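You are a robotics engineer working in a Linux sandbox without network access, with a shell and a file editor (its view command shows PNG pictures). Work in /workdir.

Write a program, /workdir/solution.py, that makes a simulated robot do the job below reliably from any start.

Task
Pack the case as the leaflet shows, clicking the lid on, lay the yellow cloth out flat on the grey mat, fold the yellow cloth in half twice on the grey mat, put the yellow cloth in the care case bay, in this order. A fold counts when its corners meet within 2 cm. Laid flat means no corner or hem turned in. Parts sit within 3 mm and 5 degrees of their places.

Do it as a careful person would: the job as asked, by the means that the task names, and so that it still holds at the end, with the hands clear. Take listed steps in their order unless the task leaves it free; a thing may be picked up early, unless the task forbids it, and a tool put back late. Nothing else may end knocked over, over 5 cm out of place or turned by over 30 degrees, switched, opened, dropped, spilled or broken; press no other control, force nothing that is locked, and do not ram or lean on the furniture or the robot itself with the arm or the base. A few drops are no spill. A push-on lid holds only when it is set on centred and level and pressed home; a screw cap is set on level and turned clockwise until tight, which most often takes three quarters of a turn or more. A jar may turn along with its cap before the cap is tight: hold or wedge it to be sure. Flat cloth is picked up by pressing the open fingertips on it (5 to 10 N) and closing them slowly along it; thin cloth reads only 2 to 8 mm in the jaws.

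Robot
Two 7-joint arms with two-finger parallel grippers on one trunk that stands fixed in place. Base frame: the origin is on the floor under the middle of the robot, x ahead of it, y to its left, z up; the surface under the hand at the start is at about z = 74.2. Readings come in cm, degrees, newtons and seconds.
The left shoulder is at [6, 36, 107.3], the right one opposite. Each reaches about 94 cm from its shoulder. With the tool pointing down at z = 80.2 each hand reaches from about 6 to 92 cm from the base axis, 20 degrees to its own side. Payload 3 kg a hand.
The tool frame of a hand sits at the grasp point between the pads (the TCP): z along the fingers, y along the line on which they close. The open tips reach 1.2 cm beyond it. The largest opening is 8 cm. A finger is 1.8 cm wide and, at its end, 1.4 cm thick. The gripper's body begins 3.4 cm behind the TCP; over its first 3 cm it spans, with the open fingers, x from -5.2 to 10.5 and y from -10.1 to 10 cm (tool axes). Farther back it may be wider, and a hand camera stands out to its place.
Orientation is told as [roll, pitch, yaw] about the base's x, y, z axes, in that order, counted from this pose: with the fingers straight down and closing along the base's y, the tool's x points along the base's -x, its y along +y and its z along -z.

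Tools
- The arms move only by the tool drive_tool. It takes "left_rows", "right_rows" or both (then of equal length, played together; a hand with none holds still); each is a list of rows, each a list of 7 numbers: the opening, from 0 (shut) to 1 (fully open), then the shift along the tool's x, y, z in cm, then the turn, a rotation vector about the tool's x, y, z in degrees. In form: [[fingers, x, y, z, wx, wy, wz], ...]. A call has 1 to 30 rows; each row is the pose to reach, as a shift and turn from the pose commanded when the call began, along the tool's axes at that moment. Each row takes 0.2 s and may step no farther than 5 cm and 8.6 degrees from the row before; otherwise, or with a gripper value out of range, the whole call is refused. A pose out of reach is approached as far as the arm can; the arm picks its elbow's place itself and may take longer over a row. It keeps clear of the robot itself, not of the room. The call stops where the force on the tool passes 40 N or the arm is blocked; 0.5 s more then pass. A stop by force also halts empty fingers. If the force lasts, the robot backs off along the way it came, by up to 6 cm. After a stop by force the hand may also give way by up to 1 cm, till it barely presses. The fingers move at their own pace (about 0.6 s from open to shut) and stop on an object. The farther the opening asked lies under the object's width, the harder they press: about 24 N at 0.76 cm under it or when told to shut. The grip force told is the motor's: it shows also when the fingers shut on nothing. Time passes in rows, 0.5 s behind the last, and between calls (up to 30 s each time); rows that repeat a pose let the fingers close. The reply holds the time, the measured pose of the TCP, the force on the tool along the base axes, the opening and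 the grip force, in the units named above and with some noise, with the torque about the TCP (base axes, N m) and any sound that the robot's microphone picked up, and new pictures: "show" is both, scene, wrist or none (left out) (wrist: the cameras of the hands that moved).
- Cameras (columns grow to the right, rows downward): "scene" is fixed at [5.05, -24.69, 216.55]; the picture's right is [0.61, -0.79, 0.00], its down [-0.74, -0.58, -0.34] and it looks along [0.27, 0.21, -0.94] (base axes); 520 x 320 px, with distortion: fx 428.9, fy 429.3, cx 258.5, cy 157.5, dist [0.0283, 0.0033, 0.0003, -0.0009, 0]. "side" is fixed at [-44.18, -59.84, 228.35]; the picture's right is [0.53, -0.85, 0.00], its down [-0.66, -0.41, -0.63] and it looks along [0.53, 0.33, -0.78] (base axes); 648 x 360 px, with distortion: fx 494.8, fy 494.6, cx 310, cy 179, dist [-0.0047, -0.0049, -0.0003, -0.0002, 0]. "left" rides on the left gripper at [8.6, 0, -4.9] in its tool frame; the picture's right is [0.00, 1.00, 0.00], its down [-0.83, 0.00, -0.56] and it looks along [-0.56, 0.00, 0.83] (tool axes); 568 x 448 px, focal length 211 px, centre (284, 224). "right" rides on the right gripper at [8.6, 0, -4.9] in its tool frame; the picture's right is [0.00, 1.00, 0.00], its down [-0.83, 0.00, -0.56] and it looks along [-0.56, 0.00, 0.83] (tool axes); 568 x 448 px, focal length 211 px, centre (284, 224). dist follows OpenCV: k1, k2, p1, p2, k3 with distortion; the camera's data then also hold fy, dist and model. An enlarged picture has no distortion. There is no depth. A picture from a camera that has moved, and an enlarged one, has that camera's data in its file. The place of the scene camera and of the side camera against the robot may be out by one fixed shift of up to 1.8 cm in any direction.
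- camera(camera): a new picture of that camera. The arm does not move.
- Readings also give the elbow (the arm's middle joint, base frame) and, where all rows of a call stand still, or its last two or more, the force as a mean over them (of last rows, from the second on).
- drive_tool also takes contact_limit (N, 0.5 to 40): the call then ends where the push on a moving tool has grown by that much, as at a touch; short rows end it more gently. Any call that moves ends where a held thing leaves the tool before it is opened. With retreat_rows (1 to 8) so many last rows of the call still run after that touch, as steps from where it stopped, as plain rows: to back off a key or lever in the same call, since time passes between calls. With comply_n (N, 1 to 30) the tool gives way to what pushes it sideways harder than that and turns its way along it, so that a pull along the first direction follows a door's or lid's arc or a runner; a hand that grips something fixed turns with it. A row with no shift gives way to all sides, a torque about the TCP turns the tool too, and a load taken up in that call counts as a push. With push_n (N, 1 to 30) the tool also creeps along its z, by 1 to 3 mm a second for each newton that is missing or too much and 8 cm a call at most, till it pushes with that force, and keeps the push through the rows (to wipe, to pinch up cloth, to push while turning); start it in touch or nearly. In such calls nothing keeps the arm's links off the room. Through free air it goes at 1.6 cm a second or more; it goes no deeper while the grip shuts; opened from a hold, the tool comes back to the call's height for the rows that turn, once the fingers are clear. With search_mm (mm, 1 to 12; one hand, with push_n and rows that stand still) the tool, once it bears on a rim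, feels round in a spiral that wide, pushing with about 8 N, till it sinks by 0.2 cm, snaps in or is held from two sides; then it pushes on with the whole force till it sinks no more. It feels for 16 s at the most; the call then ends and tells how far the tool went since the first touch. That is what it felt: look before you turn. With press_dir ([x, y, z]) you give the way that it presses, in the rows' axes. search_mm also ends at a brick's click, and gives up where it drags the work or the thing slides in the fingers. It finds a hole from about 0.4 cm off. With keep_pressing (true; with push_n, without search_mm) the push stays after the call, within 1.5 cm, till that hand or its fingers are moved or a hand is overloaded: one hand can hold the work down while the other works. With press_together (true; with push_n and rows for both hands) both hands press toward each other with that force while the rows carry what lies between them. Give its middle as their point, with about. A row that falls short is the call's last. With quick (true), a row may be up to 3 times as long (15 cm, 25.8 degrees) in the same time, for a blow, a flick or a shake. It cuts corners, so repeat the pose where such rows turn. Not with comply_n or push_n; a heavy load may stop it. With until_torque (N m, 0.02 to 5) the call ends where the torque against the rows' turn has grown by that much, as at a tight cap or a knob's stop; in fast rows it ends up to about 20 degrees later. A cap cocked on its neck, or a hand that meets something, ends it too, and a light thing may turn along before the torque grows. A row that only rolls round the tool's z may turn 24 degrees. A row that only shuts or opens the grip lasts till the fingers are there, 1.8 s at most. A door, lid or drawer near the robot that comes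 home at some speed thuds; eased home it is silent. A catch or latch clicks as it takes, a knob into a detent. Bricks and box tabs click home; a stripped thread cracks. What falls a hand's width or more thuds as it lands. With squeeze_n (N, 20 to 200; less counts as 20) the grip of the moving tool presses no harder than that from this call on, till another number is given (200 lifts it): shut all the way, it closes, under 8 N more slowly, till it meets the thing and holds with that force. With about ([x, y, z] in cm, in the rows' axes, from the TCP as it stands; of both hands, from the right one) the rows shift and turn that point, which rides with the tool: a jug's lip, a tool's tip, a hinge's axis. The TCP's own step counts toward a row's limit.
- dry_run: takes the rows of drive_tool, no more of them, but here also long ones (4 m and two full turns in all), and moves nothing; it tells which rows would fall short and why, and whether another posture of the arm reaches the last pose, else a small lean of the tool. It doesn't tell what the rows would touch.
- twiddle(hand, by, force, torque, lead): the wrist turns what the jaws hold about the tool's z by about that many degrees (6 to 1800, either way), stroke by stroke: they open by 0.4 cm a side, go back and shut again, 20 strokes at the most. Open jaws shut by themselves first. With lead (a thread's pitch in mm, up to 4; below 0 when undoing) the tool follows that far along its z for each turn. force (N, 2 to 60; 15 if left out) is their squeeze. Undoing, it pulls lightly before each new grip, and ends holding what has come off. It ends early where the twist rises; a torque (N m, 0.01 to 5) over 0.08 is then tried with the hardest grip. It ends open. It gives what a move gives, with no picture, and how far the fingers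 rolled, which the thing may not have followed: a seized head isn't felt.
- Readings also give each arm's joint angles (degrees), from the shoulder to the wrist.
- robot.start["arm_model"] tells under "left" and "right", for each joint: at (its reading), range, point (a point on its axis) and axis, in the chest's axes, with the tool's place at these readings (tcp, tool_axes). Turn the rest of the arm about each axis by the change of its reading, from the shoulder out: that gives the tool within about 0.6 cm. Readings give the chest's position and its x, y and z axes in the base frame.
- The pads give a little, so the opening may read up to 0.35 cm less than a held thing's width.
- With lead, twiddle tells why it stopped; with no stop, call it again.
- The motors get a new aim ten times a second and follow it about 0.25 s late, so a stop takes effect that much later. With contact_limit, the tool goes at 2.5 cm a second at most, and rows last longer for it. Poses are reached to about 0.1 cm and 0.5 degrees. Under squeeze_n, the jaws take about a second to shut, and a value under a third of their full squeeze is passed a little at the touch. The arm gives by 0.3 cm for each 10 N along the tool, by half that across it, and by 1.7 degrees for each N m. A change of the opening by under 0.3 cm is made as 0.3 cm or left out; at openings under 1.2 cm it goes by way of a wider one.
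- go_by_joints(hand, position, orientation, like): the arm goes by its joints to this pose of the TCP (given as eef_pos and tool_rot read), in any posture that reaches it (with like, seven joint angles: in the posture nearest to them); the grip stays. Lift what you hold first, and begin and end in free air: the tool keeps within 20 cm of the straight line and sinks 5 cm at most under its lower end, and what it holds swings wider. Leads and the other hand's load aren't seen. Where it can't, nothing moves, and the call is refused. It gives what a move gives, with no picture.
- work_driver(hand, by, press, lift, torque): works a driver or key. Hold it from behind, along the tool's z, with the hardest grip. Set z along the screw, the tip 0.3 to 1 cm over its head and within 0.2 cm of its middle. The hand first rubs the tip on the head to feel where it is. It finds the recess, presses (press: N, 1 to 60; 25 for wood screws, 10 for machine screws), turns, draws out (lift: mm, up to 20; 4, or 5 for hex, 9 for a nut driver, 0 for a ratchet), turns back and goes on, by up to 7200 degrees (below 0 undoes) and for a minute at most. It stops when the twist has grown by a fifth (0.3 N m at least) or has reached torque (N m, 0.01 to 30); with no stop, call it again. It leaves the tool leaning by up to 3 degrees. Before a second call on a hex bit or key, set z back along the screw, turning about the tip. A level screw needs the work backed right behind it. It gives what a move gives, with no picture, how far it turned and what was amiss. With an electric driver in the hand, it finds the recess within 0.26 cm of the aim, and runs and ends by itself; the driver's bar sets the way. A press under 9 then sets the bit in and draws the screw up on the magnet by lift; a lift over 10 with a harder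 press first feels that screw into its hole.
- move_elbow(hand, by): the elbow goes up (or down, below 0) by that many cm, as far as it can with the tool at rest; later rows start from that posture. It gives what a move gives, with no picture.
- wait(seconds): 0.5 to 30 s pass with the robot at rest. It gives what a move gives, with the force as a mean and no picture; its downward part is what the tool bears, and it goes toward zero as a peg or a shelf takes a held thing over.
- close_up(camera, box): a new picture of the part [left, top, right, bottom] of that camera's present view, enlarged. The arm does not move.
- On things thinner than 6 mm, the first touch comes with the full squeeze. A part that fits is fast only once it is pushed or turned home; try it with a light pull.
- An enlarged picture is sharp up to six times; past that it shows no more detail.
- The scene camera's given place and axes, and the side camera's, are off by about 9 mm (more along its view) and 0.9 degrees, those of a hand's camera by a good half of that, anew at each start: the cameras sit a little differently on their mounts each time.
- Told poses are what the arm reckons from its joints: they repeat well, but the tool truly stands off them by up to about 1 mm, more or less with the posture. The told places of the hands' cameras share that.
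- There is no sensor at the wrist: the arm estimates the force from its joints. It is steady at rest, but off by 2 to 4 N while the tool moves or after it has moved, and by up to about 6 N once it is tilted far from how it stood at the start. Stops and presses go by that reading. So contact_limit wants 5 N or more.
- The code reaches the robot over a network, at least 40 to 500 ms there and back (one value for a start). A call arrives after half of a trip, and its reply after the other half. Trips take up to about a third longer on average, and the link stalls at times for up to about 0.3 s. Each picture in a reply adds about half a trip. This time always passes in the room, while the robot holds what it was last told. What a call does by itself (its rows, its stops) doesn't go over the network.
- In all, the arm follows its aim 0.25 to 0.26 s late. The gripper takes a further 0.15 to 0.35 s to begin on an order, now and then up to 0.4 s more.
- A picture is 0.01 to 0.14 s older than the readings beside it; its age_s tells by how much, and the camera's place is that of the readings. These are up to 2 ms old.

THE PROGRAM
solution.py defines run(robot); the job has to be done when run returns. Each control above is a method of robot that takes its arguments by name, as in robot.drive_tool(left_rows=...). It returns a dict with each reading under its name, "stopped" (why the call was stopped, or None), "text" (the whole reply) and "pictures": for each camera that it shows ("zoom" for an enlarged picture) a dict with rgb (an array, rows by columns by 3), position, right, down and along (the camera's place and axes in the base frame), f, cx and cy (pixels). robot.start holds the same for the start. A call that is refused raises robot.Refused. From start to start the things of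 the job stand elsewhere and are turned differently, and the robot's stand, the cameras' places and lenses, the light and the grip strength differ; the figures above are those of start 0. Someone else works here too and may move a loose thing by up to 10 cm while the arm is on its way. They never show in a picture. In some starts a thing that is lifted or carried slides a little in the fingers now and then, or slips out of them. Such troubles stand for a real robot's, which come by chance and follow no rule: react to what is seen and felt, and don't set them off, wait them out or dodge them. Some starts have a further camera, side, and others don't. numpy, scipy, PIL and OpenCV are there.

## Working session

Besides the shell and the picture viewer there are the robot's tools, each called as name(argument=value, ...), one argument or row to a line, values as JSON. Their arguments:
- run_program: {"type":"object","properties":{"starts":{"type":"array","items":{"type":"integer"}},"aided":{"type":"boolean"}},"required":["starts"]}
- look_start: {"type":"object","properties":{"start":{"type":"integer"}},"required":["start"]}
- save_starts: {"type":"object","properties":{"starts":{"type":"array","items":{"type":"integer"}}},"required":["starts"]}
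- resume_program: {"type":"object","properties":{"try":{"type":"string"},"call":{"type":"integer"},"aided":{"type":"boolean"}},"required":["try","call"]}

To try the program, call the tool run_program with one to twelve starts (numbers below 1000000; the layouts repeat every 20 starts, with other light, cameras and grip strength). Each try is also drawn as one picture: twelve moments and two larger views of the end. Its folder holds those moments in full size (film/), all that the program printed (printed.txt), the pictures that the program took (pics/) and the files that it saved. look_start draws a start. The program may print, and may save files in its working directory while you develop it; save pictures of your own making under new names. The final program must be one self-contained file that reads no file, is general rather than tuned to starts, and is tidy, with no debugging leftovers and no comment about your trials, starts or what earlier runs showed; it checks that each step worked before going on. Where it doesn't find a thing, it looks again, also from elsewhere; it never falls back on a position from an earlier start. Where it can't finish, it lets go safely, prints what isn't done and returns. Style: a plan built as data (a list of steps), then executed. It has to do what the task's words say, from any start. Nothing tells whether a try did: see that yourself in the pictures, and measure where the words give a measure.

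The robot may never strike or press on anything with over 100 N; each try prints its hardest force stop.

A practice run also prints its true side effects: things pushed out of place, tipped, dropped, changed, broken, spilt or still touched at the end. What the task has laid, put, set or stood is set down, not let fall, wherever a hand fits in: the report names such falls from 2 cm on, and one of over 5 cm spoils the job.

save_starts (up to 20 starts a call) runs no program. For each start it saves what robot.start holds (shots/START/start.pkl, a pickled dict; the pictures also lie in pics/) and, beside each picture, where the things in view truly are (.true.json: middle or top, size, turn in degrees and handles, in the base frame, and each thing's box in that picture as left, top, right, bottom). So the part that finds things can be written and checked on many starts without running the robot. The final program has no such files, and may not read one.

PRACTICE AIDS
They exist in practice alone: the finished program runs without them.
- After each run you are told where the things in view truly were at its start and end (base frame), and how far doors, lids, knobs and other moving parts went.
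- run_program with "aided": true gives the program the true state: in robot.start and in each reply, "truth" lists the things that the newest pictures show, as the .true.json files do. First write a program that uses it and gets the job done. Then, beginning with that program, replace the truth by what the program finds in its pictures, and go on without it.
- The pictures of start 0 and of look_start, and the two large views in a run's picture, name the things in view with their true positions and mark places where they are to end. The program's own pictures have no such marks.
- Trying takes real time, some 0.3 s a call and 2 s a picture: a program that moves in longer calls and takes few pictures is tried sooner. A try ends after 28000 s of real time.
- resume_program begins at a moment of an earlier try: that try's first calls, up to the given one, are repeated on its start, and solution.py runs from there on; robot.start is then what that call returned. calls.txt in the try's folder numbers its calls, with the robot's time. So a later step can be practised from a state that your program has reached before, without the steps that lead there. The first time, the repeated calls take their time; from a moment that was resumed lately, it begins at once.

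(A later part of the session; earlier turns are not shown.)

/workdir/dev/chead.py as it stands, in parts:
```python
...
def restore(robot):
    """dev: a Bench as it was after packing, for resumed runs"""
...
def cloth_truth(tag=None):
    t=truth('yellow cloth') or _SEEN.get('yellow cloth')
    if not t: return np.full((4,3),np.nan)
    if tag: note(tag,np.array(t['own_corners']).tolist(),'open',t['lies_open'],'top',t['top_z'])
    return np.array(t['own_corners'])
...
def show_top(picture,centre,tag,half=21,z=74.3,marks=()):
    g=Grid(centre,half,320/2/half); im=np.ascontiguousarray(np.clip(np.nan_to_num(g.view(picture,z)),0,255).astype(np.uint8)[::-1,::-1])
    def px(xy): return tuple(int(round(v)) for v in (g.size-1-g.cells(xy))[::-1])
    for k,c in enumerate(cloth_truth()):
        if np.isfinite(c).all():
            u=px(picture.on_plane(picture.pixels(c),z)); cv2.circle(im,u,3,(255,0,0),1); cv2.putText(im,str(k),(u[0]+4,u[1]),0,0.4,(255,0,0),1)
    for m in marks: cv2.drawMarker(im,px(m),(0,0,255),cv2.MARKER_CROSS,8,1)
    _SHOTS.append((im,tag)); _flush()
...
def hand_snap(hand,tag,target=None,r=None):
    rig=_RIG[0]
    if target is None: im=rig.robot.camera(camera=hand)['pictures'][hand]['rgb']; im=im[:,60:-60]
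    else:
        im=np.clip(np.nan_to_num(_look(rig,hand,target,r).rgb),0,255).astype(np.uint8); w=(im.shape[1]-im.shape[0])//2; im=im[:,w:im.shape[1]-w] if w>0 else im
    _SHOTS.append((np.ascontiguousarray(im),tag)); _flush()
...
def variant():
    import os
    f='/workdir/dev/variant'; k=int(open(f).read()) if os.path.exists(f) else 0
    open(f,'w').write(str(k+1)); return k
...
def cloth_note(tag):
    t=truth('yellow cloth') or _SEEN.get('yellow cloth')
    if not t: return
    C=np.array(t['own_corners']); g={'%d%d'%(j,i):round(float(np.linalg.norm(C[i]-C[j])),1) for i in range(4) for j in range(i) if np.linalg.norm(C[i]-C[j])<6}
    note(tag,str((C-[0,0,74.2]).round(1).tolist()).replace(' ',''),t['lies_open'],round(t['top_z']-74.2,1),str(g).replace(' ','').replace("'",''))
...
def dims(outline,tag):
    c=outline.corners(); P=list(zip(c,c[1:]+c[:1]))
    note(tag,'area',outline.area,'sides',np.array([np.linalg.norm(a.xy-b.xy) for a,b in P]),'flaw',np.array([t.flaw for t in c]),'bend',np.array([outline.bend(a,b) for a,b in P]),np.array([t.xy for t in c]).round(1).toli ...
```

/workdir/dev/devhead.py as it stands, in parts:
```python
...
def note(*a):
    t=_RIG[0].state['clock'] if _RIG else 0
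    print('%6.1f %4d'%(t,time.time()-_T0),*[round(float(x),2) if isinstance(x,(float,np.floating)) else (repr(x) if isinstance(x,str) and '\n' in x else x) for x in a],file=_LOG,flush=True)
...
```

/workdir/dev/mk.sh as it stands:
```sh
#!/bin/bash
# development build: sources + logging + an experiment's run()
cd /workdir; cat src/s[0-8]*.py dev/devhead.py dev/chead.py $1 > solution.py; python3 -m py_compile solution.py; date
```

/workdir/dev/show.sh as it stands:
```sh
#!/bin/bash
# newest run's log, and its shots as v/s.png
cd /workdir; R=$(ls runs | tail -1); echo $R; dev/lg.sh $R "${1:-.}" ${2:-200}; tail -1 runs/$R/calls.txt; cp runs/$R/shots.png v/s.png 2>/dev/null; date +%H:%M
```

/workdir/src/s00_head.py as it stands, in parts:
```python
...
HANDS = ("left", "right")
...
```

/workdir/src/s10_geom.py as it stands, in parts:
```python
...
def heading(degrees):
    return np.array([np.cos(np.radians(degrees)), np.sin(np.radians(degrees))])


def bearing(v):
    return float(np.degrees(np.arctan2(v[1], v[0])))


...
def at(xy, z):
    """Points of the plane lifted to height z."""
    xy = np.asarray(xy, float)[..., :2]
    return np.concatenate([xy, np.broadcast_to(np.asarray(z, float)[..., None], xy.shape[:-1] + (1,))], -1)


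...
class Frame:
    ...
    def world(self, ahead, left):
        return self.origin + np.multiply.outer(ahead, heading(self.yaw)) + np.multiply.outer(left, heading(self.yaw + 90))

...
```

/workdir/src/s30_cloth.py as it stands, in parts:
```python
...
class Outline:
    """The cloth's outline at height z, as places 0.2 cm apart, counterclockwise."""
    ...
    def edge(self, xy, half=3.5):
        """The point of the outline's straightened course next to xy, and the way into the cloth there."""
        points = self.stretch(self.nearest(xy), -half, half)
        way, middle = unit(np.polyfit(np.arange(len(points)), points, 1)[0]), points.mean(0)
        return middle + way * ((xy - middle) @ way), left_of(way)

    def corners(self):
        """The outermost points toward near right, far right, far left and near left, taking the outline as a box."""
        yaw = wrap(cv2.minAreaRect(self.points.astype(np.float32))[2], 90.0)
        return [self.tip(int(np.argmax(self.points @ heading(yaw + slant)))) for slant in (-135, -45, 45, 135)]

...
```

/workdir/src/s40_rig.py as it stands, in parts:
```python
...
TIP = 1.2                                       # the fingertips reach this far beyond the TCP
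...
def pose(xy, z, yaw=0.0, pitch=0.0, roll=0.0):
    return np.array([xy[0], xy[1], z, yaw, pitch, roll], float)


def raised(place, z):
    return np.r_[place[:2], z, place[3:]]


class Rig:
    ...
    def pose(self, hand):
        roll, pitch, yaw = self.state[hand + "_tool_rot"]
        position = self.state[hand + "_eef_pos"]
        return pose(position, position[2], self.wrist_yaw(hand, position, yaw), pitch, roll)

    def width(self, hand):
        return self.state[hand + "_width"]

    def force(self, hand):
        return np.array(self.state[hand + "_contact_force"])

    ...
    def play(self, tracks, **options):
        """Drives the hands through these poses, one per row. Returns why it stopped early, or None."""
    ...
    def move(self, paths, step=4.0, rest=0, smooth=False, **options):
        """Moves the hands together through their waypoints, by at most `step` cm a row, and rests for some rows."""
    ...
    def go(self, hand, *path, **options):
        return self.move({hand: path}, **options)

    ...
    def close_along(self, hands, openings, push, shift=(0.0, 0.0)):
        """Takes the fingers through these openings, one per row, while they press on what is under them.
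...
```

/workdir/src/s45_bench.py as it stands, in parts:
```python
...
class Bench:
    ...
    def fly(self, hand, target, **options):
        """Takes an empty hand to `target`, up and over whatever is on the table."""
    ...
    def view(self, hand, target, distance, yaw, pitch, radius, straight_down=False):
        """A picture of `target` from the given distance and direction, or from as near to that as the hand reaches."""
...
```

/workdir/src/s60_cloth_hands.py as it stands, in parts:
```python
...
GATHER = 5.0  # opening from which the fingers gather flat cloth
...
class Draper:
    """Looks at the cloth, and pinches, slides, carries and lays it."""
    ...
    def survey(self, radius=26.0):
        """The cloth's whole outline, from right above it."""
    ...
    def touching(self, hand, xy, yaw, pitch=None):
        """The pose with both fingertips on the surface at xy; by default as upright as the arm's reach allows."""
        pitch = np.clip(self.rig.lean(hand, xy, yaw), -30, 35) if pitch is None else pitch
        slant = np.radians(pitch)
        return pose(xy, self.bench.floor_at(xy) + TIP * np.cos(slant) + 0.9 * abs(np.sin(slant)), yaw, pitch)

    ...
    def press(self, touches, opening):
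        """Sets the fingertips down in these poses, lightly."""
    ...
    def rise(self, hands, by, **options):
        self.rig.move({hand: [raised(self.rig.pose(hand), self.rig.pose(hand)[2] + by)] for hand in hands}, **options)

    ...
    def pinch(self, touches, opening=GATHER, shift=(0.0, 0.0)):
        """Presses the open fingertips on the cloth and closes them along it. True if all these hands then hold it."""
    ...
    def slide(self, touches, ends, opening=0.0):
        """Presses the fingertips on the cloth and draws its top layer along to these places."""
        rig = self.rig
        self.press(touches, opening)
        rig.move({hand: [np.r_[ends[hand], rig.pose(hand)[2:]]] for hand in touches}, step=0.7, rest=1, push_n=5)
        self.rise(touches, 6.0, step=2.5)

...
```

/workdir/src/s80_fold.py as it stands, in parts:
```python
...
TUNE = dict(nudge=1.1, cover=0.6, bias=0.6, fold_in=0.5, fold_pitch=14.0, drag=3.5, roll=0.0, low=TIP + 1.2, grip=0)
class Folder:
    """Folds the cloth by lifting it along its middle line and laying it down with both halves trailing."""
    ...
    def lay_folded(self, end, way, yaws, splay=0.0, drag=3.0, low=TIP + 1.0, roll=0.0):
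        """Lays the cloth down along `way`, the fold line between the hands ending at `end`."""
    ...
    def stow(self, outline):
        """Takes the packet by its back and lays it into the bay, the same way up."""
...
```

```bash
cd /workdir && rm -f dev/variant && cat > dev/c2.py <<'E'
TRY='009_start0'
def hem_view(dr,hem,tag):
    b=dr.bench
    p=b.view('left',at(hem,b.mat_top),14,-90,10,8,straight_down=True); show_top(p,hem,tag,half=7,marks=[hem]); return p
def run(robot):
    k=variant(); bias,nud,cover,pitch=[(0,2.0,.95,0),(.6,2.0,.95,0),(0,2.0,.55,-12)][k]; note('variant',k,bias,nud,cover,pitch)
    bench=restore(robot); dr=Draper(bench); f=Folder(dr); dr.last_seen=bench.mat.origin; rig=bench.rig
    o=dr.survey(20)
    nr,fr,fl,nl=(c.xy for c in o.corners())
    hem,inward=o.edge((nl+fl)/2+[bias,0]); back,across=o.edge((nr+fr)/2+[bias,0]); note(hem,back)
    start=hem+2.0*inward
    dr.slide({'left':dr.touching('left',start,bearing(inward))},{'left':start+nud*inward},GATHER); cloth_note('nudged')
    p=hem_view(dr,hem,'nudged'); o2=Outline(p,hem,bench.mat_top+.1,9); h2,i2=o2.edge(hem); note('hem2',h2,i2)
    s=np.radians(14); q=np.radians(-pitch)
    off=(cover-.9) if not pitch else cover+.9*np.cos(q)-TIP*np.sin(q)
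    T={'left':dr.touching('left',h2+off*inward,bearing(inward),pitch),'right':dr.touching('right',back+(.5+.9*np.cos(s)-TIP*np.sin(s))*across,bearing(across),-14)}
    ok=dr.pinch(T); hand_snap('left','pinched',rig.pose('left')[:3],7)
    if not ok: return
    if not f.lay_folded(bench.mat.world(-6.0, 1.2), heading(180), {"left": -90, "right": 90},15.0, TUNE["drag"], TUNE["low"], TUNE["roll"]): return
    o=dr.survey(14); dims(o,'packet')
    if not f.stow(o): return
    o=dr.survey(14); dims(o,'stowed')
E
dev/mk.sh dev/c2.py; cat dev/sheet.py dev/lg.sh
```

```text
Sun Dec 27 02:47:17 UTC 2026
import sys,cv2,numpy as np,glob
# sheet.py cols size run1 run2 ... : all shots of these runs in one picture
cols,S=int(sys.argv[1]),int(sys.argv[2]); T=[]
for r in sys.argv[3:]:
    for f in sorted(glob.glob('/workdir/runs/%s*/shots.png'%r)):
        im=cv2.imread(f)
        for i in range(im.shape[0]//320):
            for j in range(4):
                t=im[i*320:i*320+320,j*320:j*320+320]
                if t.max()>0:
                    t=cv2.resize(t,(S,S),interpolation=cv2.INTER_AREA); cv2.putText(t,f.split('/')[-2].replace('start',''),(3,S-5),0,0.45,(255,255,255),1); T.append(t)
T+=[np.zeros((S,S,3),np.uint8)]*(-len(T)%cols)
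cv2.imwrite('/workdir/v/s.png',np.vstack([np.hstack(T[i:i+cols]) for i in range(0,len(T),cols)]))
#!/bin/bash
# compact log view: lg.sh run [grep-pattern] 
grep -v "look " /workdir/runs/$1/log.txt | grep -E "${2:-.}" | sed "s/array//g; s/'true', //; s/  */ /g; s/stopped in row//; s/; the comm[a-z ,']*//; s/Frame(origin=//; s/np.float64//g" | awk '{$2=""; print}' | cut -c1-${3:-150}
```

resume_program(
  try="036_start0",
  call=247,
  aided=true,
)

```text
start 0: the program ran to its end; ended at 614 s after 52 calls; force stops 0; side effects: none; picture: runs/039_start0/film.png
truly, at the start (base frame, cm): polish bottle middle [37.8, 37.2, 78.4], turned -79.0 degrees; wax tin middle [44.9, 41.0, 75.8], turned 169.0 degrees; rouge stick middle [46.4, 23.5, 77.0], turned -100.0 degrees; wax brush middle [54.3, 19.7, 77.8], turned 28.0 degrees; red lid middle [35.2, 18.0, 74.6], turned -126.0 degrees; yellow cloth middle [58.6, 31.5, 75.8], its own corners [[55.6, 42.4, 74.1], [55.5, 33.3, 74.1], [69.1, 23.7, 74.1], [48.5, 27.6, 74.1]], 30% lying open; grey mat top [51.0, -3.5, 74.2], turned -90.0 degrees; care case bay top [44.1, -36.0, 74.6], turned -90.0 degrees; pine care case middle [48.0, -36.0, 75.7], turned -90.0 degrees; leaflet middle [79.4, -28.9, 87.3], turned -107.0 degrees
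truly, at the end (base frame, cm): polish bottle middle [58.0, -27.4, 78.9], turned -80.0 degrees; wax tin middle [58.1, -33.9, 76.4], turned -42.0 degrees; rouge stick middle [58.0, -40.1, 77.6], turned -100.0 degrees; wax brush middle [58.0, -44.9, 78.4], turned -22.0 degrees; red lid middle [58.1, -33.9, 77.9], turned -126.0 degrees; yellow cloth middle [43.5, -37.7, 76.0], its own corners [[52.4, -37.7, 75.2], [53.9, -39.7, 74.7], [50.7, -28.1, 74.7], [42.6, -30.8, 75.5]], 29% lying open; grey mat top [51.0, -3.5, 74.2], turned -90.0 degrees; care case bay top [44.1, -36.0, 74.6], turned -90.0 degrees; pine care case middle [48.0, -36.0, 75.7], turned -90.0 degrees; leaflet middle [79.4, -28.9, 87.3], turned -107.0 degrees
```

resume_program(
  try="036_start0",
  call=247,
  aided=true,
)

```text
start 0: the program ran to its end; ended at 609 s after 52 calls; force stops 0; side effects: none; picture: runs/040_start0/film.png
truly, at the start (base frame, cm): polish bottle middle [37.8, 37.2, 78.4], turned -79.0 degrees; wax tin middle [44.9, 41.0, 75.8], turned 169.0 degrees; rouge stick middle [46.4, 23.5, 77.0], turned -100.0 degrees; wax brush middle [54.3, 19.7, 77.8], turned 28.0 degrees; red lid middle [35.2, 18.0, 74.6], turned -126.0 degrees; yellow cloth middle [58.6, 31.5, 75.8], its own corners [[55.6, 42.4, 74.1], [55.5, 33.3, 74.1], [69.1, 23.7, 74.1], [48.5, 27.6, 74.1]], 30% lying open; grey mat top [51.0, -3.5, 74.2], turned -90.0 degrees; care case bay top [44.1, -36.0, 74.6], turned -90.0 degrees; pine care case middle [48.0, -36.0, 75.7], turned -90.0 degrees; leaflet middle [79.4, -28.9, 87.3], turned -107.0 degrees
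truly, at the end (base frame, cm): polish bottle middle [58.0, -27.4, 78.9], turned -80.0 degrees; wax tin middle [58.1, -33.9, 76.4], turned -42.0 degrees; rouge stick middle [58.0, -40.1, 77.6], turned -100.0 degrees; wax brush middle [58.0, -44.9, 78.4], turned -22.0 degrees; red lid middle [58.1, -33.9, 77.9], turned -126.0 degrees; yellow cloth middle [42.9, -36.9, 75.6], its own corners [[49.5, -30.7, 74.7], [49.8, -29.8, 74.7], [50.1, -29.9, 74.7], [47.4, -32.0, 74.7]], 23% lying open; grey mat top [51.0, -3.5, 74.2], turned -90.0 degrees; care case bay top [44.1, -36.0, 74.6], turned -90.0 degrees; pine care case middle [48.0, -36.0, 75.7], turned -90.0 degrees; leaflet middle [79.4, -28.9, 87.3], turned -107.0 degrees
```

resume_program(
  try="036_start0",
  call=247,
  aided=true,
)

```text
start 0: the program ran to its end; ended at 613 s after 52 calls; force stops 0; side effects: none; picture: runs/041_start0/film.png
truly, at the start (base frame, cm): polish bottle middle [37.8, 37.2, 78.4], turned -79.0 degrees; wax tin middle [44.9, 41.0, 75.8], turned 169.0 degrees; rouge stick middle [46.4, 23.5, 77.0], turned -100.0 degrees; wax brush middle [54.3, 19.7, 77.8], turned 28.0 degrees; red lid middle [35.2, 18.0, 74.6], turned -126.0 degrees; yellow cloth middle [58.6, 31.5, 75.8], its own corners [[55.6, 42.4, 74.1], [55.5, 33.3, 74.1], [69.1, 23.7, 74.1], [48.5, 27.6, 74.1]], 30% lying open; grey mat top [51.0, -3.5, 74.2], turned -90.0 degrees; care case bay top [44.1, -36.0, 74.6], turned -90.0 degrees; pine care case middle [48.0, -36.0, 75.7], turned -90.0 degrees; leaflet middle [79.4, -28.9, 87.3], turned -107.0 degrees
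truly, at the end (base frame, cm): polish bottle middle [58.0, -27.4, 78.9], turned -80.0 degrees; wax tin middle [58.1, -33.9, 76.4], turned -42.0 degrees; rouge stick middle [58.0, -40.1, 77.6], turned -100.0 degrees; wax brush middle [58.0, -44.9, 78.4], turned -22.0 degrees; red lid middle [58.1, -33.9, 77.9], turned -126.0 degrees; yellow cloth middle [42.5, -36.1, 75.5], its own corners [[51.0, -30.2, 75.1], [51.6, -31.7, 74.7], [50.2, -30.2, 75.1], [47.1, -29.8, 74.7]], 26% lying open; grey mat top [51.0, -3.5, 74.2], turned -90.0 degrees; care case bay top [44.1, -36.0, 74.6], turned -90.0 degrees; pine care case middle [48.0, -36.0, 75.7], turned -90.0 degrees; leaflet middle [79.4, -28.9, 87.3], turned -107.0 degrees
```

```bash
cd /workdir && for r in 039 040 041; do dev/lg.sh ${r}_start0 'variant|pinch|hung|laid|packet|stowed|STOP|nudged' 150 | grep -v area; done; python3 dev/sheet.py 5 256 039 040 041
```

```text
0.0  variant 0 0 2.0 0.95 0
524.1  nudged [[36.0,4.6,0.1],[65.4,4.6,0.1],[65.3,4.5,0.3],[37.1,3.8,0.3]] 0.51 1.5 {12:0.2,03:1.4}
546.6  pinch [('left', 0.2), ('right', 0.25)]
546.6  pinched [[38.3,5.2,0.1],[63.5,5.3,0.1],[63.7,4.9,0.2],[38.9,3.7,0.5]] 0.44 3.2 {12:0.5,03:1.7}
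552.5  hung [[59.8,5.7,5.1],[60.0,2.6,4.3],[63.2,3.6,4.8],[58.7,3.8,5.2]] 0.11 19.4 {01:3.2,02:4.0,12:3.4,03:2.2,13:2.0,23:4.5}
559.1  laid [[56.1,4.6,0.7],[56.5,2.0,0.0],[58.3,2.8,0.7],[54.8,3.2,0.1]] 0.25 4.2 {01:2.7,02:2.8,12:2.1,03:2.0,13:2.1,23:3.6}
572.0  packet [[56.1,4.7,0.6],[56.5,2.0,0.1],[58.5,3.1,0.2],[54.8,3.2,0.2]] 0.26 3.5 {01:2.8,02:2.9,12:2.3,03:2.0,13:2.1,23:3.7}
588.0  pinch [('right', 0.2)]
588.0  pinched [[57.4,5.3,0.8],[57.7,2.7,0.0],[59.0,4.2,0.5],[55.3,4.0,0.1]] 0.23 4.1 {01:2.7,02:2.0,12:2.0,03:2.6,13:2.7,23:3.7}
599.6  hung [[52.2,-36.9,0.9],[52.8,-38.3,0.5],[54.8,-31.2,3.1],[51.0,-31.5,3.5]] 0.13 18.3 {01:1.6,23:3.8}
606.1  laid [[52.3,-37.7,1.0],[53.8,-39.7,0.5],[50.2,-28.2,0.5],[42.4,-30.7,1.3]] 0.29 4.9 {01:2.5}
613.1  stowed [[52.4,-37.7,1.0],[53.9,-39.7,0.5],[50.7,-28.1,0.5],[42.6,-30.8,1.3]] 0.29 5.2 {01:2.5}
0.0  variant 1 0.6 2.0 0.95 0
521.7  nudged [[36.0,4.6,0.1],[65.4,4.6,0.1],[65.2,4.6,0.2],[37.1,3.9,0.4]] 0.51 1.5 {12:0.2,03:1.3}
542.9  pinch [('left', 0.16), ('right', 0.18)]
542.9  pinched [[37.0,4.7,0.1],[63.4,4.6,0.1],[63.8,3.3,0.1],[37.8,3.8,0.3]] 0.44 4.6 {12:1.4,03:1.2}
548.9  hung [[61.3,3.7,2.3],[64.0,4.2,7.8],[65.7,3.9,7.7],[60.8,2.5,3.1]] 0.12 19.1 {12:1.7,03:1.5,13:5.9}
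555.4  laid [[59.3,2.4,0.6],[57.0,3.2,0.1],[57.2,2.5,0.4],[57.2,2.0,0.1]] 0.25 3.3 {01:2.5,02:2.1,12:0.8,03:2.2,13:1.2,23:0.6}
567.4  packet [[59.3,2.5,0.6],[57.0,3.3,0.1],[57.2,2.8,0.6],[57.2,2.1,0.1]] 0.27 2.8 {01:2.5,02:2.1,12:0.7,03:2.2,13:1.2,23:0.9}
582.8  pinch [('right', 1.53)]
582.8  pinched [[59.7,2.7,0.7],[57.5,3.5,0.1],[58.3,2.8,0.5],[57.6,2.2,0.1]] 0.23 3.4 {01:2.4,02:1.4,12:1.1,03:2.2,13:1.3,23:1.0}
594.4  hung [[50.6,-31.1,2.4],[52.4,-29.7,5.3],[53.7,-29.7,5.5],[49.9,-31.3,3.7]] 0.08 18.8 {01:3.7,02:4.6,12:1.3,03:1.5,13:3.4,23:4.5}
600.6  laid [[49.1,-30.6,0.5],[49.4,-29.7,0.5],[49.5,-29.8,0.6],[47.2,-32.0,0.5]] 0.22 4.8 {01:0.9,02:0.9,12:0.2,03:2.4,13:3.2,23:3.2}
608.1  stowed [[49.5,-30.7,0.5],[49.8,-29.8,0.5],[50.1,-29.9,0.5],[47.4,-32.0,0.5]] 0.23 3.5 {01:0.9,02:1.0,12:0.3,03:2.5,13:3.3,23:3.4}
0.0  variant 2 0 2.0 0.55 -12
522.5  nudged [[36.0,4.7,0.1],[65.4,4.6,0.1],[65.4,4.5,0.2],[37.1,3.9,0.4]] 0.51 1.5 {12:0.1,03:1.4}
546.0  pinch [('left', 0.29), ('right', 0.31)]
546.0  pinched [[38.3,5.3,0.1],[63.5,4.9,0.1],[63.6,4.8,0.2],[38.8,3.6,0.4]] 0.45 3.1 {12:0.2,03:1.8}
552.0  hung [[60.9,5.6,3.8],[61.8,4.3,3.7],[62.3,3.5,4.5],[60.0,3.4,4.9]] 0.1 19.2 {01:1.6,02:2.6,12:1.2,03:2.6,13:2.3,23:2.3}
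558.7  laid [[57.6,4.7,0.4],[58.0,3.7,0.2],[57.9,3.7,0.3],[56.2,2.8,0.1]] 0.23 3.7 {01:1.1,02:1.0,12:0.1,03:2.4,13:2.0,23:1.9}
570.3  packet [[57.4,5.0,0.4],[57.9,4.1,0.3],[57.9,4.2,0.4],[56.1,2.8,0.1]] 0.25 2.8 {01:1.0,02:0.9,12:0.1,03:2.6,13:2.2,23:2.3}
587.0  pinch [('right', 0.32)]
587.0  pinched [[58.3,4.9,0.4],[58.8,4.1,0.2],[57.8,4.4,0.6],[56.5,2.9,0.2]] 0.21 4.8 {01:1.0,02:0.7,12:1.1,03:2.7,13:2.6,23:2.0}
598.6  hung [[53.9,-30.2,3.7],[54.2,-31.1,3.6],[55.5,-29.2,7.2],[51.8,-29.3,6.6]] 0.09 20.6 {01:1.0,02:4.0,12:4.3,03:3.7,13:4.2,23:3.7}
604.9  laid [[50.8,-30.3,1.0],[51.4,-31.8,0.5],[49.5,-30.0,0.9],[47.0,-29.8,0.5]] 0.22 5.2 {01:1.7,02:1.3,12:2.6,03:3.9,13:4.8,23:2.5}
612.1  stowed [[51.0,-30.2,0.9],[51.6,-31.7,0.5],[50.2,-30.2,0.9],[47.1,-29.8,0.5]] 0.26 3.9 {01:1.7,02:0.8,12:2.1,03:3.9,13:4.9,23:3.2}
```

View /workdir/v/s.png

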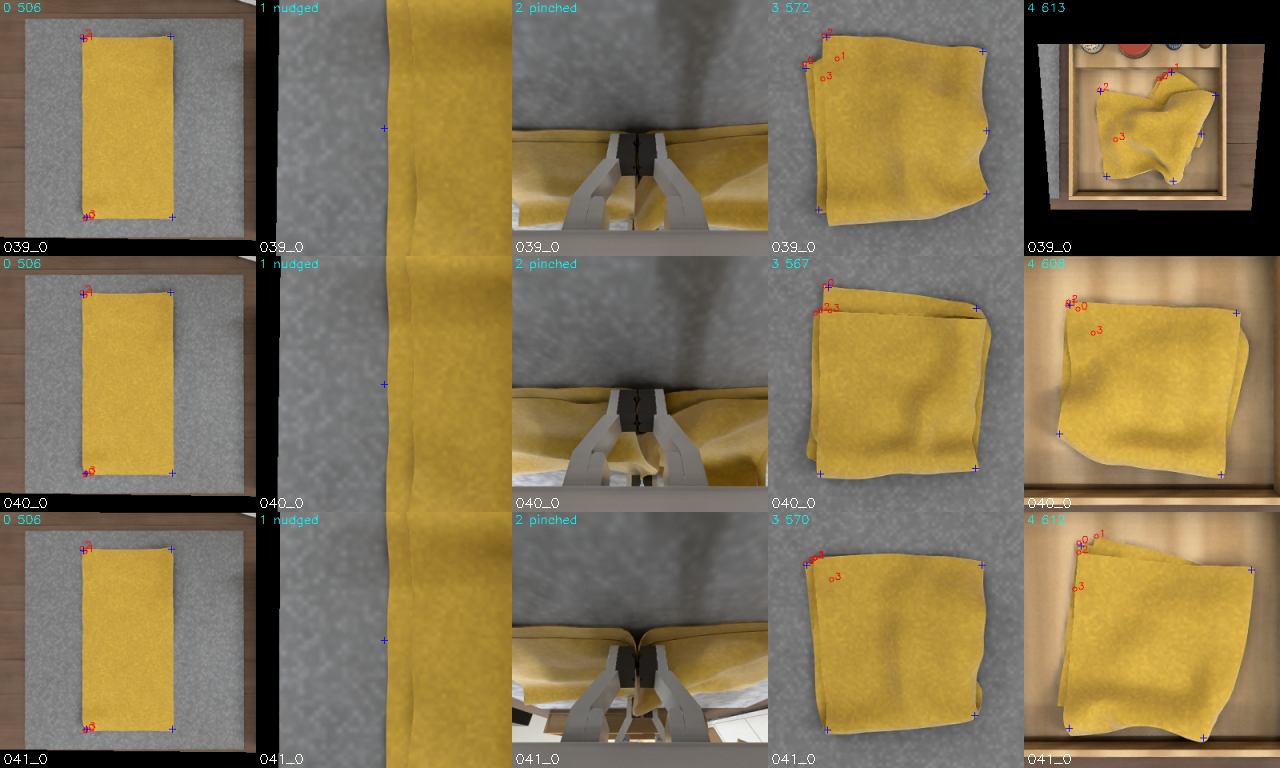

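```bash
cd /workdir && rm -f dev/variant && awk '$2>543 && $2<575' runs/041_start0/calls.txt | tr '\n' ';'; cat > dev/c2.py <<'E'
TRY='009_start0'
def run(robot):
    k=variant(); dz=[0.,.7][k]; note('variant',k)
    bench=restore(robot); dr=Draper(bench); f=Folder(dr); dr.last_seen=bench.mat.origin-[0,2]; rig=bench.rig
    way=np.array([-1.,0]); B={h:rig.pose(h) for h in HANDS}; note(B,[rig.force(h) for h in HANDS])
    S=lambda d,z:{h:[B[h]+np.r_[d*way,z,0,0,0]] for h in HANDS}
    side=lambda tag:hand_snap('left',tag,np.r_[B['left'][:2]+[2,0],75.5],7)
    side('laid')
    for h in HANDS: rig.opening[h]=5.
    rig.move(S(2.3,dz),step=.6,rest=2); bench.holding=set(); cloth_note('opened'); side('opened')
    for w in (1,2,3,4):
        rig.move(S(2.3+w,dz),step=.5,rest=1); cloth_note('wipe %d'%w); note('    ',[rig.force(h)[2] for h in HANDS]); side('wipe %d'%w)
    dr.rise(HANDS,8,step=2); cloth_note('up'); hand_snap('left','up',np.r_[B['left'][:2]+[2,0],75.5],9)
    o=dr.survey(14); dims(o,'packet')
E
dev/mk.sh dev/c2.py
```

```text
266 545.0 s drive_tool;267 546.0 s drive_tool;268 546.2 s close_up;269 548.5 s drive_tool;270 550.7 s drive_tool;271 552.0 s drive_tool;272 553.9 s drive_tool;273 556.6 s drive_tool;274 558.7 s drive_tool;275 561.1 s drive_tool;276 562.5 s drive_tool;277 566.2 s drive_tool;278 570.3 s drive_tool;279 570.5 s close_up;280 574.4 s drive_tool;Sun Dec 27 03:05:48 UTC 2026
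```

resume_program(
  try="041_start0",
  call=274,
  aided=true,
)

```text
start 0: the program ran to its end; ended at 579 s after 17 calls; force stops 0; side effects: none; picture: runs/042_start0/film.png
truly, at the start (base frame, cm): polish bottle middle [37.8, 37.2, 78.4], turned -79.0 degrees; wax tin middle [44.9, 41.0, 75.8], turned 169.0 degrees; rouge stick middle [46.4, 23.5, 77.0], turned -100.0 degrees; wax brush middle [54.3, 19.7, 77.8], turned 28.0 degrees; red lid middle [35.2, 18.0, 74.6], turned -126.0 degrees; yellow cloth middle [58.6, 31.5, 75.8], its own corners [[55.6, 42.4, 74.1], [55.5, 33.3, 74.1], [69.1, 23.7, 74.1], [48.5, 27.6, 74.1]], 30% lying open; grey mat top [51.0, -3.5, 74.2], turned -90.0 degrees; care case bay top [44.1, -36.0, 74.6], turned -90.0 degrees; pine care case middle [48.0, -36.0, 75.7], turned -90.0 degrees; leaflet middle [79.4, -28.9, 87.3], turned -107.0 degrees
truly, at the end (base frame, cm): polish bottle middle [58.0, -27.4, 78.9], turned -80.0 degrees; wax tin middle [58.1, -33.9, 76.4], turned -42.0 degrees; rouge stick middle [58.0, -40.1, 77.6], turned -100.0 degrees; wax brush middle [58.0, -44.9, 78.4], turned -22.0 degrees; red lid middle [58.1, -33.9, 77.9], turned -126.0 degrees; yellow cloth middle [50.1, -2.7, 75.0], its own corners [[56.7, 5.0, 74.6], [57.2, 4.1, 74.4], [57.0, 4.3, 74.6], [55.6, 2.9, 74.3]], 25% lying open; grey mat top [51.0, -3.5, 74.2], turned -90.0 degrees; care case bay top [44.1, -36.0, 74.6], turned -90.0 degrees; leaflet middle [79.4, -28.9, 87.3], turned -107.0 degrees
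```

```bash
cd /workdir && dev/show.sh . 200
```

```text
042_start0
0.0  variant 0
558.7  restored 009_start0 ([50.92, -3.45]), yaw=0.0)
558.7  {'left': ([ 45.08, 3.64, 76.9 , -90.1 , -15. , 0.4 ]), 'right': ([ 45.01, -8.21, 76.83, 90.5 , -15.1 , -0.4 ])} [([ 1.9, -0.2, 4.3]), ([1.8, 2.3, 4.2])]
561.7  opened [[56.7,5.0,0.4],[57.2,4.2,0.2],[57.1,4.2,0.4],[55.6,3.0,0.1]] 0.25 2.7 {01:1.0,02:0.9,12:0.2,03:2.3,13:2.0,23:1.9}
563.3  wipe 1 [[56.7,5.0,0.4],[57.2,4.1,0.2],[57.2,4.1,0.4],[55.6,2.9,0.1]] 0.25 2.8 {01:1.0,02:1.0,12:0.2,03:2.4,13:2.0,23:2.0}
563.3  [(-1.1), (0.1)]
565.1  wipe 2 [[56.7,5.0,0.4],[57.2,4.1,0.2],[57.1,4.1,0.4],[55.6,2.9,0.1]] 0.25 2.6 {01:1.0,02:1.0,12:0.2,03:2.4,13:2.0,23:1.9}
565.1  [(-1.1), (0.7)]
566.9  wipe 3 [[56.7,5.0,0.4],[57.2,4.1,0.2],[57.0,4.2,0.4],[55.6,2.9,0.1]] 0.25 2.6 {01:1.0,02:0.9,12:0.3,03:2.4,13:2.0,23:1.9}
566.9  [(-0.6), (0.5)]
568.7  wipe 4 [[56.7,5.0,0.4],[57.2,4.1,0.2],[57.0,4.3,0.4],[55.6,2.9,0.1]] 0.25 2.6 {01:1.0,02:0.8,12:0.3,03:2.4,13:2.0,23:2.0}
568.7  [(-1.3), (0.5)]
570.7  up [[56.7,5.0,0.4],[57.2,4.1,0.2],[57.0,4.3,0.4],[55.6,2.9,0.1]] 0.25 2.6 {01:1.0,02:0.8,12:0.3,03:2.4,13:2.0,23:2.0}
578.8  packet area 211.47 sides [13.99 15.03 14.58 12.09] flaw [1.63 0.24 0.22 0.56] bend [0.73 0.48 0.58 0.23] [[43.2, -9.0], [57.1, -10.2], [56.6, 4.8], [42.1, 3.1]]
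578.8  packet [[56.7,5.0,0.4],[57.2,4.1,0.2],[57.0,4.3,0.4],[55.6,2.9,0.1]] 0.25 2.6 {01:1.0,02:0.8,12:0.3,03:2.4,13:2.0,23:2.0}
291 579.0 s close_up
03:09
```

View /workdir/v/s.png

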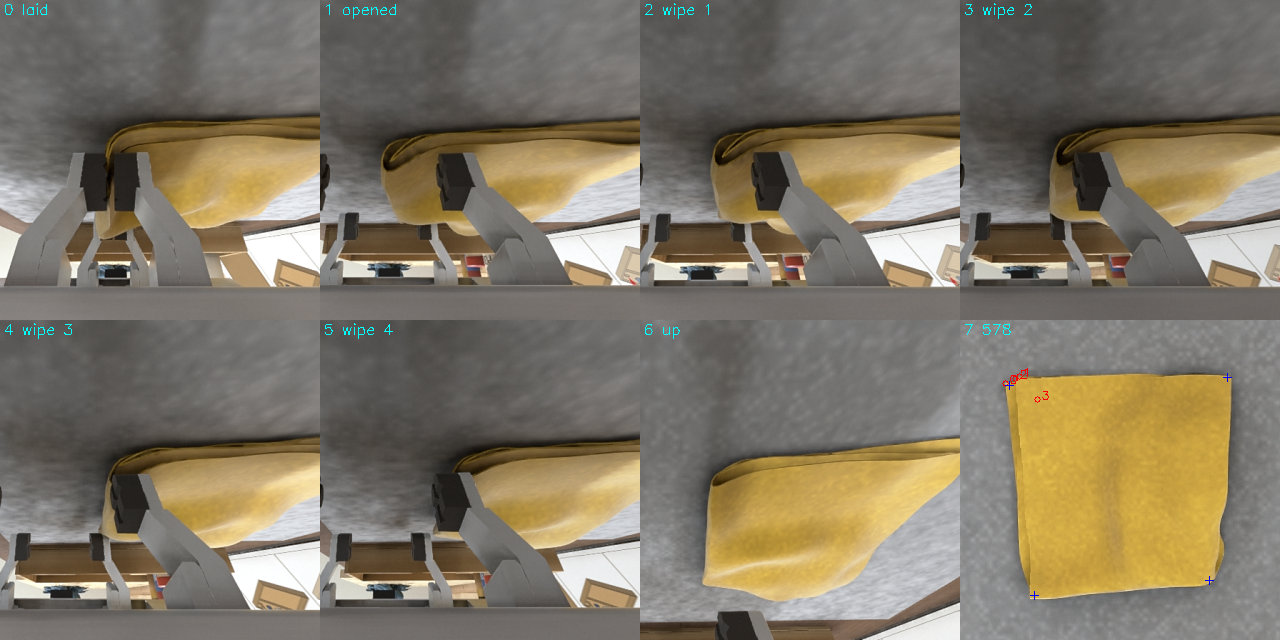

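```bash
cd /workdir && rm -f dev/variant && cat > dev/c2.py <<'E'
TRY='009_start0'
def iron(dr,xy,yaw,opening,push=8,wipe=(0,0),tag=''):
    rig=dr.rig; h='right'; T=dr.bench.mat_top; rig.opening[h]=opening
    p=pose(xy,T+TIP+4.5,yaw); dr.bench.fly(h,p) if np.linalg.norm(rig.pose(h)[:2]-xy)>9 else rig.go(h,p)
    rig.go(h,raised(p,T+TIP+1.0),step=.7,rest=1,contact_limit=10)
    rig.play({h:[rig.pose(h)]*5},push_n=push); z=rig.pose(h)[2]-T-TIP
    if any(wipe): rig.go(h,rig.pose(h)+np.r_[wipe,0,0,0,0],step=.5,rest=1,push_n=push)
    cloth_note('  down %s %.2f'%(tag,z))
    dr.rise([h],4,step=2,rest=1); cloth_note('ironed')
def run(robot):
    k=variant(); note('variant',k)
    bench=restore(robot); dr=Draper(bench); f=Folder(dr); dr.last_seen=bench.mat.origin-[0,2]; rig=bench.rig
    def side(tag):
        bench.view('right',np.array([50,-3,75.]),22,160,-20,12); hand_snap('right',tag,np.array([50,-3,75.]),11)
    side('before')
    for x in (54.5,50,45.5): iron(dr,np.array([x,-8.4]),90,1.5,tag='side')
    side('side'); o=dr.survey(14); dims(o,'packet')
    for y in (-6,-2,2): iron(dr,np.array([44.2,y]),0,1.5,tag='spine')
    side('spine'); o=dr.survey(14); dims(o,'packet')
E
dev/mk.sh dev/c2.py
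```

```text
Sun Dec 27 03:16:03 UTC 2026
```

resume_program(
  try="042_start0",
  call=291,
  aided=true,
)

```text
start 0: the program ran to its end; ended at 661 s after 45 calls; force stops 0; side effects: none; picture: runs/043_start0/film.png
truly, at the start (base frame, cm): polish bottle middle [37.8, 37.2, 78.4], turned -79.0 degrees; wax tin middle [44.9, 41.0, 75.8], turned 169.0 degrees; rouge stick middle [46.4, 23.5, 77.0], turned -100.0 degrees; wax brush middle [54.3, 19.7, 77.8], turned 28.0 degrees; red lid middle [35.2, 18.0, 74.6], turned -126.0 degrees; yellow cloth middle [58.6, 31.5, 75.8], its own corners [[55.6, 42.4, 74.1], [55.5, 33.3, 74.1], [69.1, 23.7, 74.1], [48.5, 27.6, 74.1]], 30% lying open; grey mat top [51.0, -3.5, 74.2], turned -90.0 degrees; care case bay top [44.1, -36.0, 74.6], turned -90.0 degrees; pine care case middle [48.0, -36.0, 75.7], turned -90.0 degrees; leaflet middle [79.4, -28.9, 87.3], turned -107.0 degrees
truly, at the end (base frame, cm): polish bottle middle [58.0, -27.4, 78.9], turned -80.0 degrees; wax tin middle [58.1, -33.9, 76.4], turned -42.0 degrees; rouge stick middle [58.0, -40.1, 77.6], turned -100.0 degrees; wax brush middle [58.0, -44.9, 78.4], turned -22.0 degrees; red lid middle [58.1, -33.9, 77.9], turned -126.0 degrees; yellow cloth middle [50.1, -2.7, 74.7], its own corners [[56.7, 5.2, 74.6], [57.2, 4.3, 74.4], [56.2, 4.6, 74.8], [55.7, 3.1, 74.3]], 27% lying open; grey mat top [51.0, -3.5, 74.2], turned -90.0 degrees; care case bay top [44.1, -36.0, 74.6], turned -90.0 degrees; leaflet middle [79.4, -28.9, 87.3], turned -107.0 degrees
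```

```bash
cd /workdir && dev/show.sh . 200
```

```text
043_start0
0.0  variant 0
579.0  restored 009_start0 ([50.92, -3.45]), yaw=0.0)
593.4  down side 0.28 [[56.7,5.2,0.4],[57.2,4.4,0.2],[56.9,4.5,0.4],[55.6,3.1,0.1]] 0.26 2.4 {01:1.0,02:0.7,12:0.4,03:2.4,13:2.1,23:1.9}
594.7  ironed [[56.7,5.2,0.4],[57.2,4.4,0.2],[56.9,4.5,0.4],[55.6,3.1,0.1]] 0.26 2.4 {01:1.0,02:0.7,12:0.4,03:2.4,13:2.1,23:1.9}
599.8  down side 0.26 [[56.7,5.2,0.4],[57.2,4.2,0.2],[57.0,4.4,0.4],[55.6,3.1,0.1]] 0.26 2.4 {01:1.1,02:0.9,12:0.3,03:2.4,13:1.9,23:1.9}
601.1  ironed [[56.7,5.2,0.4],[57.2,4.3,0.2],[57.0,4.4,0.4],[55.6,3.1,0.1]] 0.27 2.3 {01:1.0,02:0.9,12:0.3,03:2.4,13:2.0,23:1.9}
606.1  down side 0.22 [[56.7,5.2,0.4],[57.1,4.3,0.2],[56.7,4.4,0.4],[55.6,3.1,0.1]] 0.27 1.8 {01:1.0,02:0.8,12:0.5,03:2.4,13:1.9,23:1.7}
607.4  ironed [[56.7,5.2,0.4],[57.1,4.3,0.2],[56.8,4.4,0.5],[55.6,3.1,0.1]] 0.27 2.2 {01:1.0,02:0.8,12:0.4,03:2.4,13:1.9,23:1.8}
618.5  packet area 216.02 sides [13.97 15.02 14.65 12.39] flaw [1.99 0.34 0.48 0.55] bend [0.81 0.52 0.29 0.47] [[43.5, -9.2], [57.5, -10.0], [56.6, 5.0], [42.1, 3.1]]
618.5  packet [[56.7,5.2,0.4],[57.1,4.3,0.2],[56.8,4.4,0.5],[55.6,3.1,0.1]] 0.27 2.2 {01:1.0,02:0.8,12:0.4,03:2.4,13:1.9,23:1.8}
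621.5  untwist None [-68.0, -57.4, 111.5, 132.6, 76.9, 53.6, -9.9]
633.2  down spine 0.22 [[56.7,5.2,0.4],[57.2,4.3,0.2],[56.5,4.5,0.6],[55.7,3.1,0.1]] 0.27 1.6 {01:1.0,02:0.8,12:0.8,03:2.3,13:1.9,23:1.7}
634.5  ironed [[56.7,5.2,0.4],[57.2,4.3,0.2],[56.5,4.5,0.6],[55.7,3.1,0.1]] 0.27 1.9 {01:1.0,02:0.8,12:0.8,03:2.3,13:1.9,23:1.7}
639.5  down spine 0.23 [[56.7,5.2,0.4],[57.2,4.3,0.3],[56.2,4.6,0.6],[55.7,3.1,0.1]] 0.27 1.9 {01:1.0,02:0.8,12:1.1,03:2.3,13:1.9,23:1.7}
640.8  ironed [[56.7,5.2,0.4],[57.2,4.3,0.2],[56.2,4.6,0.7],[55.7,3.1,0.1]] 0.27 2.1 {01:1.0,02:0.8,12:1.2,03:2.3,13:1.9,23:1.7}
645.6  down spine 0.29 [[56.7,5.2,0.4],[57.2,4.3,0.2],[56.2,4.6,0.6],[55.7,3.1,0.1]] 0.27 2.0 {01:1.0,02:0.8,12:1.1,03:2.3,13:1.9,23:1.7}
646.9  ironed [[56.7,5.2,0.4],[57.2,4.3,0.2],[56.2,4.6,0.6],[55.7,3.1,0.1]] 0.27 2.1 {01:1.0,02:0.8,12:1.1,03:2.3,13:1.9,23:1.7}
661.1  packet area 220.59 sides [14.13 14.82 15.02 12.34] flaw [1.64 0.37 0.56 0.99] bend [0.82 0.47 0.46 0.53] [[43.3, -9.2], [57.4, -9.7], [56.6, 5.1], [41.7, 3.1]]
661.1  packet [[56.7,5.2,0.4],[57.2,4.3,0.2],[56.2,4.6,0.6],[55.7,3.1,0.1]] 0.27 2.1 {01:1.0,02:0.8,12:1.1,03:2.3,13:1.9,23:1.7}
336 661.2 s close_up
03:19
```

View /workdir/v/s.png

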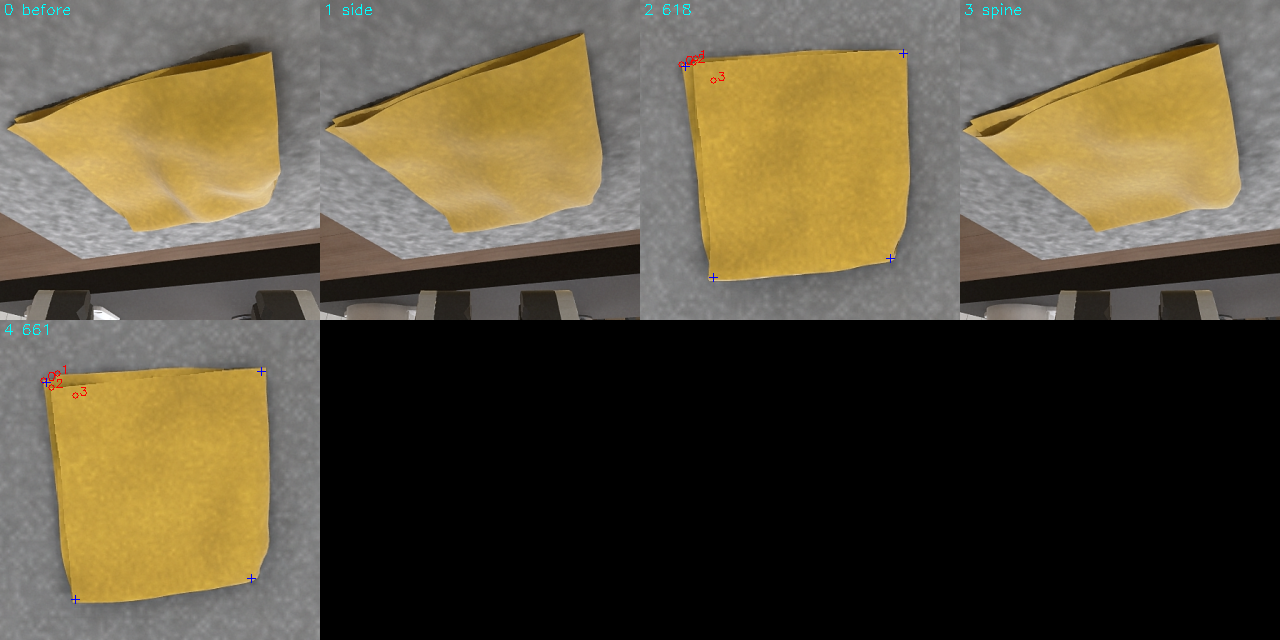

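```bash
cd /workdir && rm -f dev/variant && cat > dev/c2.py <<'E'
TRY='009_start0'
def run(robot):
    bench=restore(robot); dr=Draper(bench); f=Folder(dr); dr.last_seen=bench.mat.origin; rig=bench.rig; h='left'; T=bench.mat_top
    o=dr.survey(20)
    nr,fr,fl,nl=(c.xy for c in o.corners())
    hem,inward=o.edge((nl+fl)/2)
    for push,inset,pitch in [(12,.3,0),(18,.3,0),(12,1.2,-12),(18,1.2,-12),(18,1.3,0),(25,.3,0),(25,1.3,0),(10,.75,-20)]:
        t=dr.touching(h,hem+inset*inward,bearing(inward),pitch); dr.press({h:t},5.)
        for p in np.arange(push,4,-5)[::-1]: rig.play({h:[rig.pose(h)]*3},push_n=float(p))
        C=cloth_truth(); z=rig.pose(h)[2]-t[2]; F=rig.force(h)[2]
        rig.close_along([h],[*np.linspace(5,2,7),2,2],push); st=rig.state['stopped']; D=cloth_truth()-C
        note('TRIAL',push,inset,pitch,'z',z,'F',F,'lower',D[0,0],D[1,0],'upper',D[3,0],D[2,0],'w',rig.width(h),rig.force(h)[2],st and st[:30])
        rig.close_along([h],[*np.linspace(2,5,5),5,5],push); dr.rise([h],4,step=2,rest=1); cloth_note('   back')
    o=dr.survey(20)
E
dev/mk.sh dev/c2.py
```

```text
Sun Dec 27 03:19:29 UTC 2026
```

resume_program(
  try="036_start0",
  call=247,
  aided=true,
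)

```text
start 0: the program ran to its end; ended at 649 s after 81 calls; force stops 0; side effects: none; picture: runs/044_start0/film.png
truly, at the start (base frame, cm): polish bottle middle [37.8, 37.2, 78.4], turned -79.0 degrees; wax tin middle [44.9, 41.0, 75.8], turned 169.0 degrees; rouge stick middle [46.4, 23.5, 77.0], turned -100.0 degrees; wax brush middle [54.3, 19.7, 77.8], turned 28.0 degrees; red lid middle [35.2, 18.0, 74.6], turned -126.0 degrees; yellow cloth middle [58.6, 31.5, 75.8], its own corners [[55.6, 42.4, 74.1], [55.5, 33.3, 74.1], [69.1, 23.7, 74.1], [48.5, 27.6, 74.1]], 30% lying open; grey mat top [51.0, -3.5, 74.2], turned -90.0 degrees; care case bay top [44.1, -36.0, 74.6], turned -90.0 degrees; pine care case middle [48.0, -36.0, 75.7], turned -90.0 degrees; leaflet middle [79.4, -28.9, 87.3], turned -107.0 degrees
truly, at the end (base frame, cm): polish bottle middle [58.0, -27.4, 78.9], turned -80.0 degrees; wax tin middle [58.1, -33.9, 76.4], turned -42.0 degrees; rouge stick middle [58.0, -40.1, 77.6], turned -100.0 degrees; wax brush middle [58.0, -44.9, 78.4], turned -22.0 degrees; red lid middle [58.1, -33.9, 77.9], turned -126.0 degrees; yellow cloth middle [51.1, -2.0, 74.4], its own corners [[36.0, 4.6, 74.3], [65.2, 4.7, 74.3], [64.8, 5.2, 74.3], [39.2, 5.8, 74.4]], 50% lying open; grey mat top [51.0, -3.5, 74.2], turned -90.0 degrees; care case bay top [44.1, -36.0, 74.6], turned -90.0 degrees; leaflet middle [79.4, -28.9, 87.3], turned -107.0 degrees
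```

```bash
cd /workdir && dev/show.sh 'TRIAL|back|STOP' 200
```

```text
044_start0
525.4  TRIAL 12 0.3 0 z 0.19 F 12.9 lower -0.1 0.0 upper 1.8 -1.6 w 1.96 10.2 None
529.0  back [[36.0,4.5,0.1],[65.4,4.6,0.1],[65.5,5.2,0.1],[36.8,4.6,0.6]] 0.53 1.3 {12:0.6,03:0.9}
540.1  TRIAL 18 0.3 0 z 0.19 F 19.4 lower 0.0 0.0 upper 1.8 -1.2 w 1.84 0.3 8 (left hand):
543.9  back [[36.0,4.5,0.1],[65.4,4.6,0.1],[65.6,4.9,0.1],[37.2,4.6,0.5]] 0.52 1.2 {12:0.4,03:1.3}
554.9  TRIAL 12 1.2 -12 z 0.18 F 11.9 lower 0.0 0.0 upper 1.4 -1.1 w 1.94 11.4 None
559.3  back [[36.0,4.5,0.1],[65.4,4.6,0.1],[65.4,5.0,0.1],[38.1,5.1,0.4]] 0.51 1.7 {12:0.4,03:2.2}
570.7  TRIAL 18 1.2 -12 z 0.19 F 18.2 lower 0.0 -0.1 upper 1.2 -1.0 w 1.87 0.2 9 (left hand):
574.7  back [[36.0,4.6,0.1],[65.3,4.6,0.1],[65.2,5.1,0.2],[38.6,5.5,0.3]] 0.5 1.9 {12:0.5,03:2.8}
585.7  TRIAL 18 1.3 0 z 0.21 F 19.8 lower 0.0 0.0 upper 1.5 -0.8 w 2.03 17.9 None
589.5  back [[36.0,4.6,0.1],[65.3,4.6,0.1],[65.0,5.1,0.2],[39.4,5.9,0.2]] 0.5 2.0 {12:0.6,03:3.6}
603.8  TRIAL 25 0.3 0 z 0.2 F 24.9 lower 0.0 0.0 upper 1.7 -0.5 w 2.03 25.6 None
607.4  back [[36.0,4.5,0.1],[65.3,4.6,0.1],[65.0,5.2,0.1],[38.9,5.7,0.2]] 0.5 2.0 {12:0.7,03:3.1}
622.1  TRIAL 25 1.3 0 z 0.21 F 26.4 lower 0.0 -0.1 upper 1.6 -0.6 w 2.0 2.2 9 (left hand):
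625.8  back [[36.0,4.6,0.1],[65.2,4.7,0.1],[64.8,5.2,0.1],[39.8,6.0,0.1]] 0.51 2.0 {12:0.6,03:4.0}
636.1  TRIAL 10 0.75 -20 z 0.17 F 9.5 lower 0.0 0.0 upper 1.1 0.0 w 1.94 9.2 None
639.7  back [[36.0,4.6,0.1],[65.2,4.7,0.1],[64.8,5.2,0.1],[39.2,5.8,0.2]] 0.5 2.0 {12:0.6,03:3.4}
328 648.4 s close_up
03:26
```

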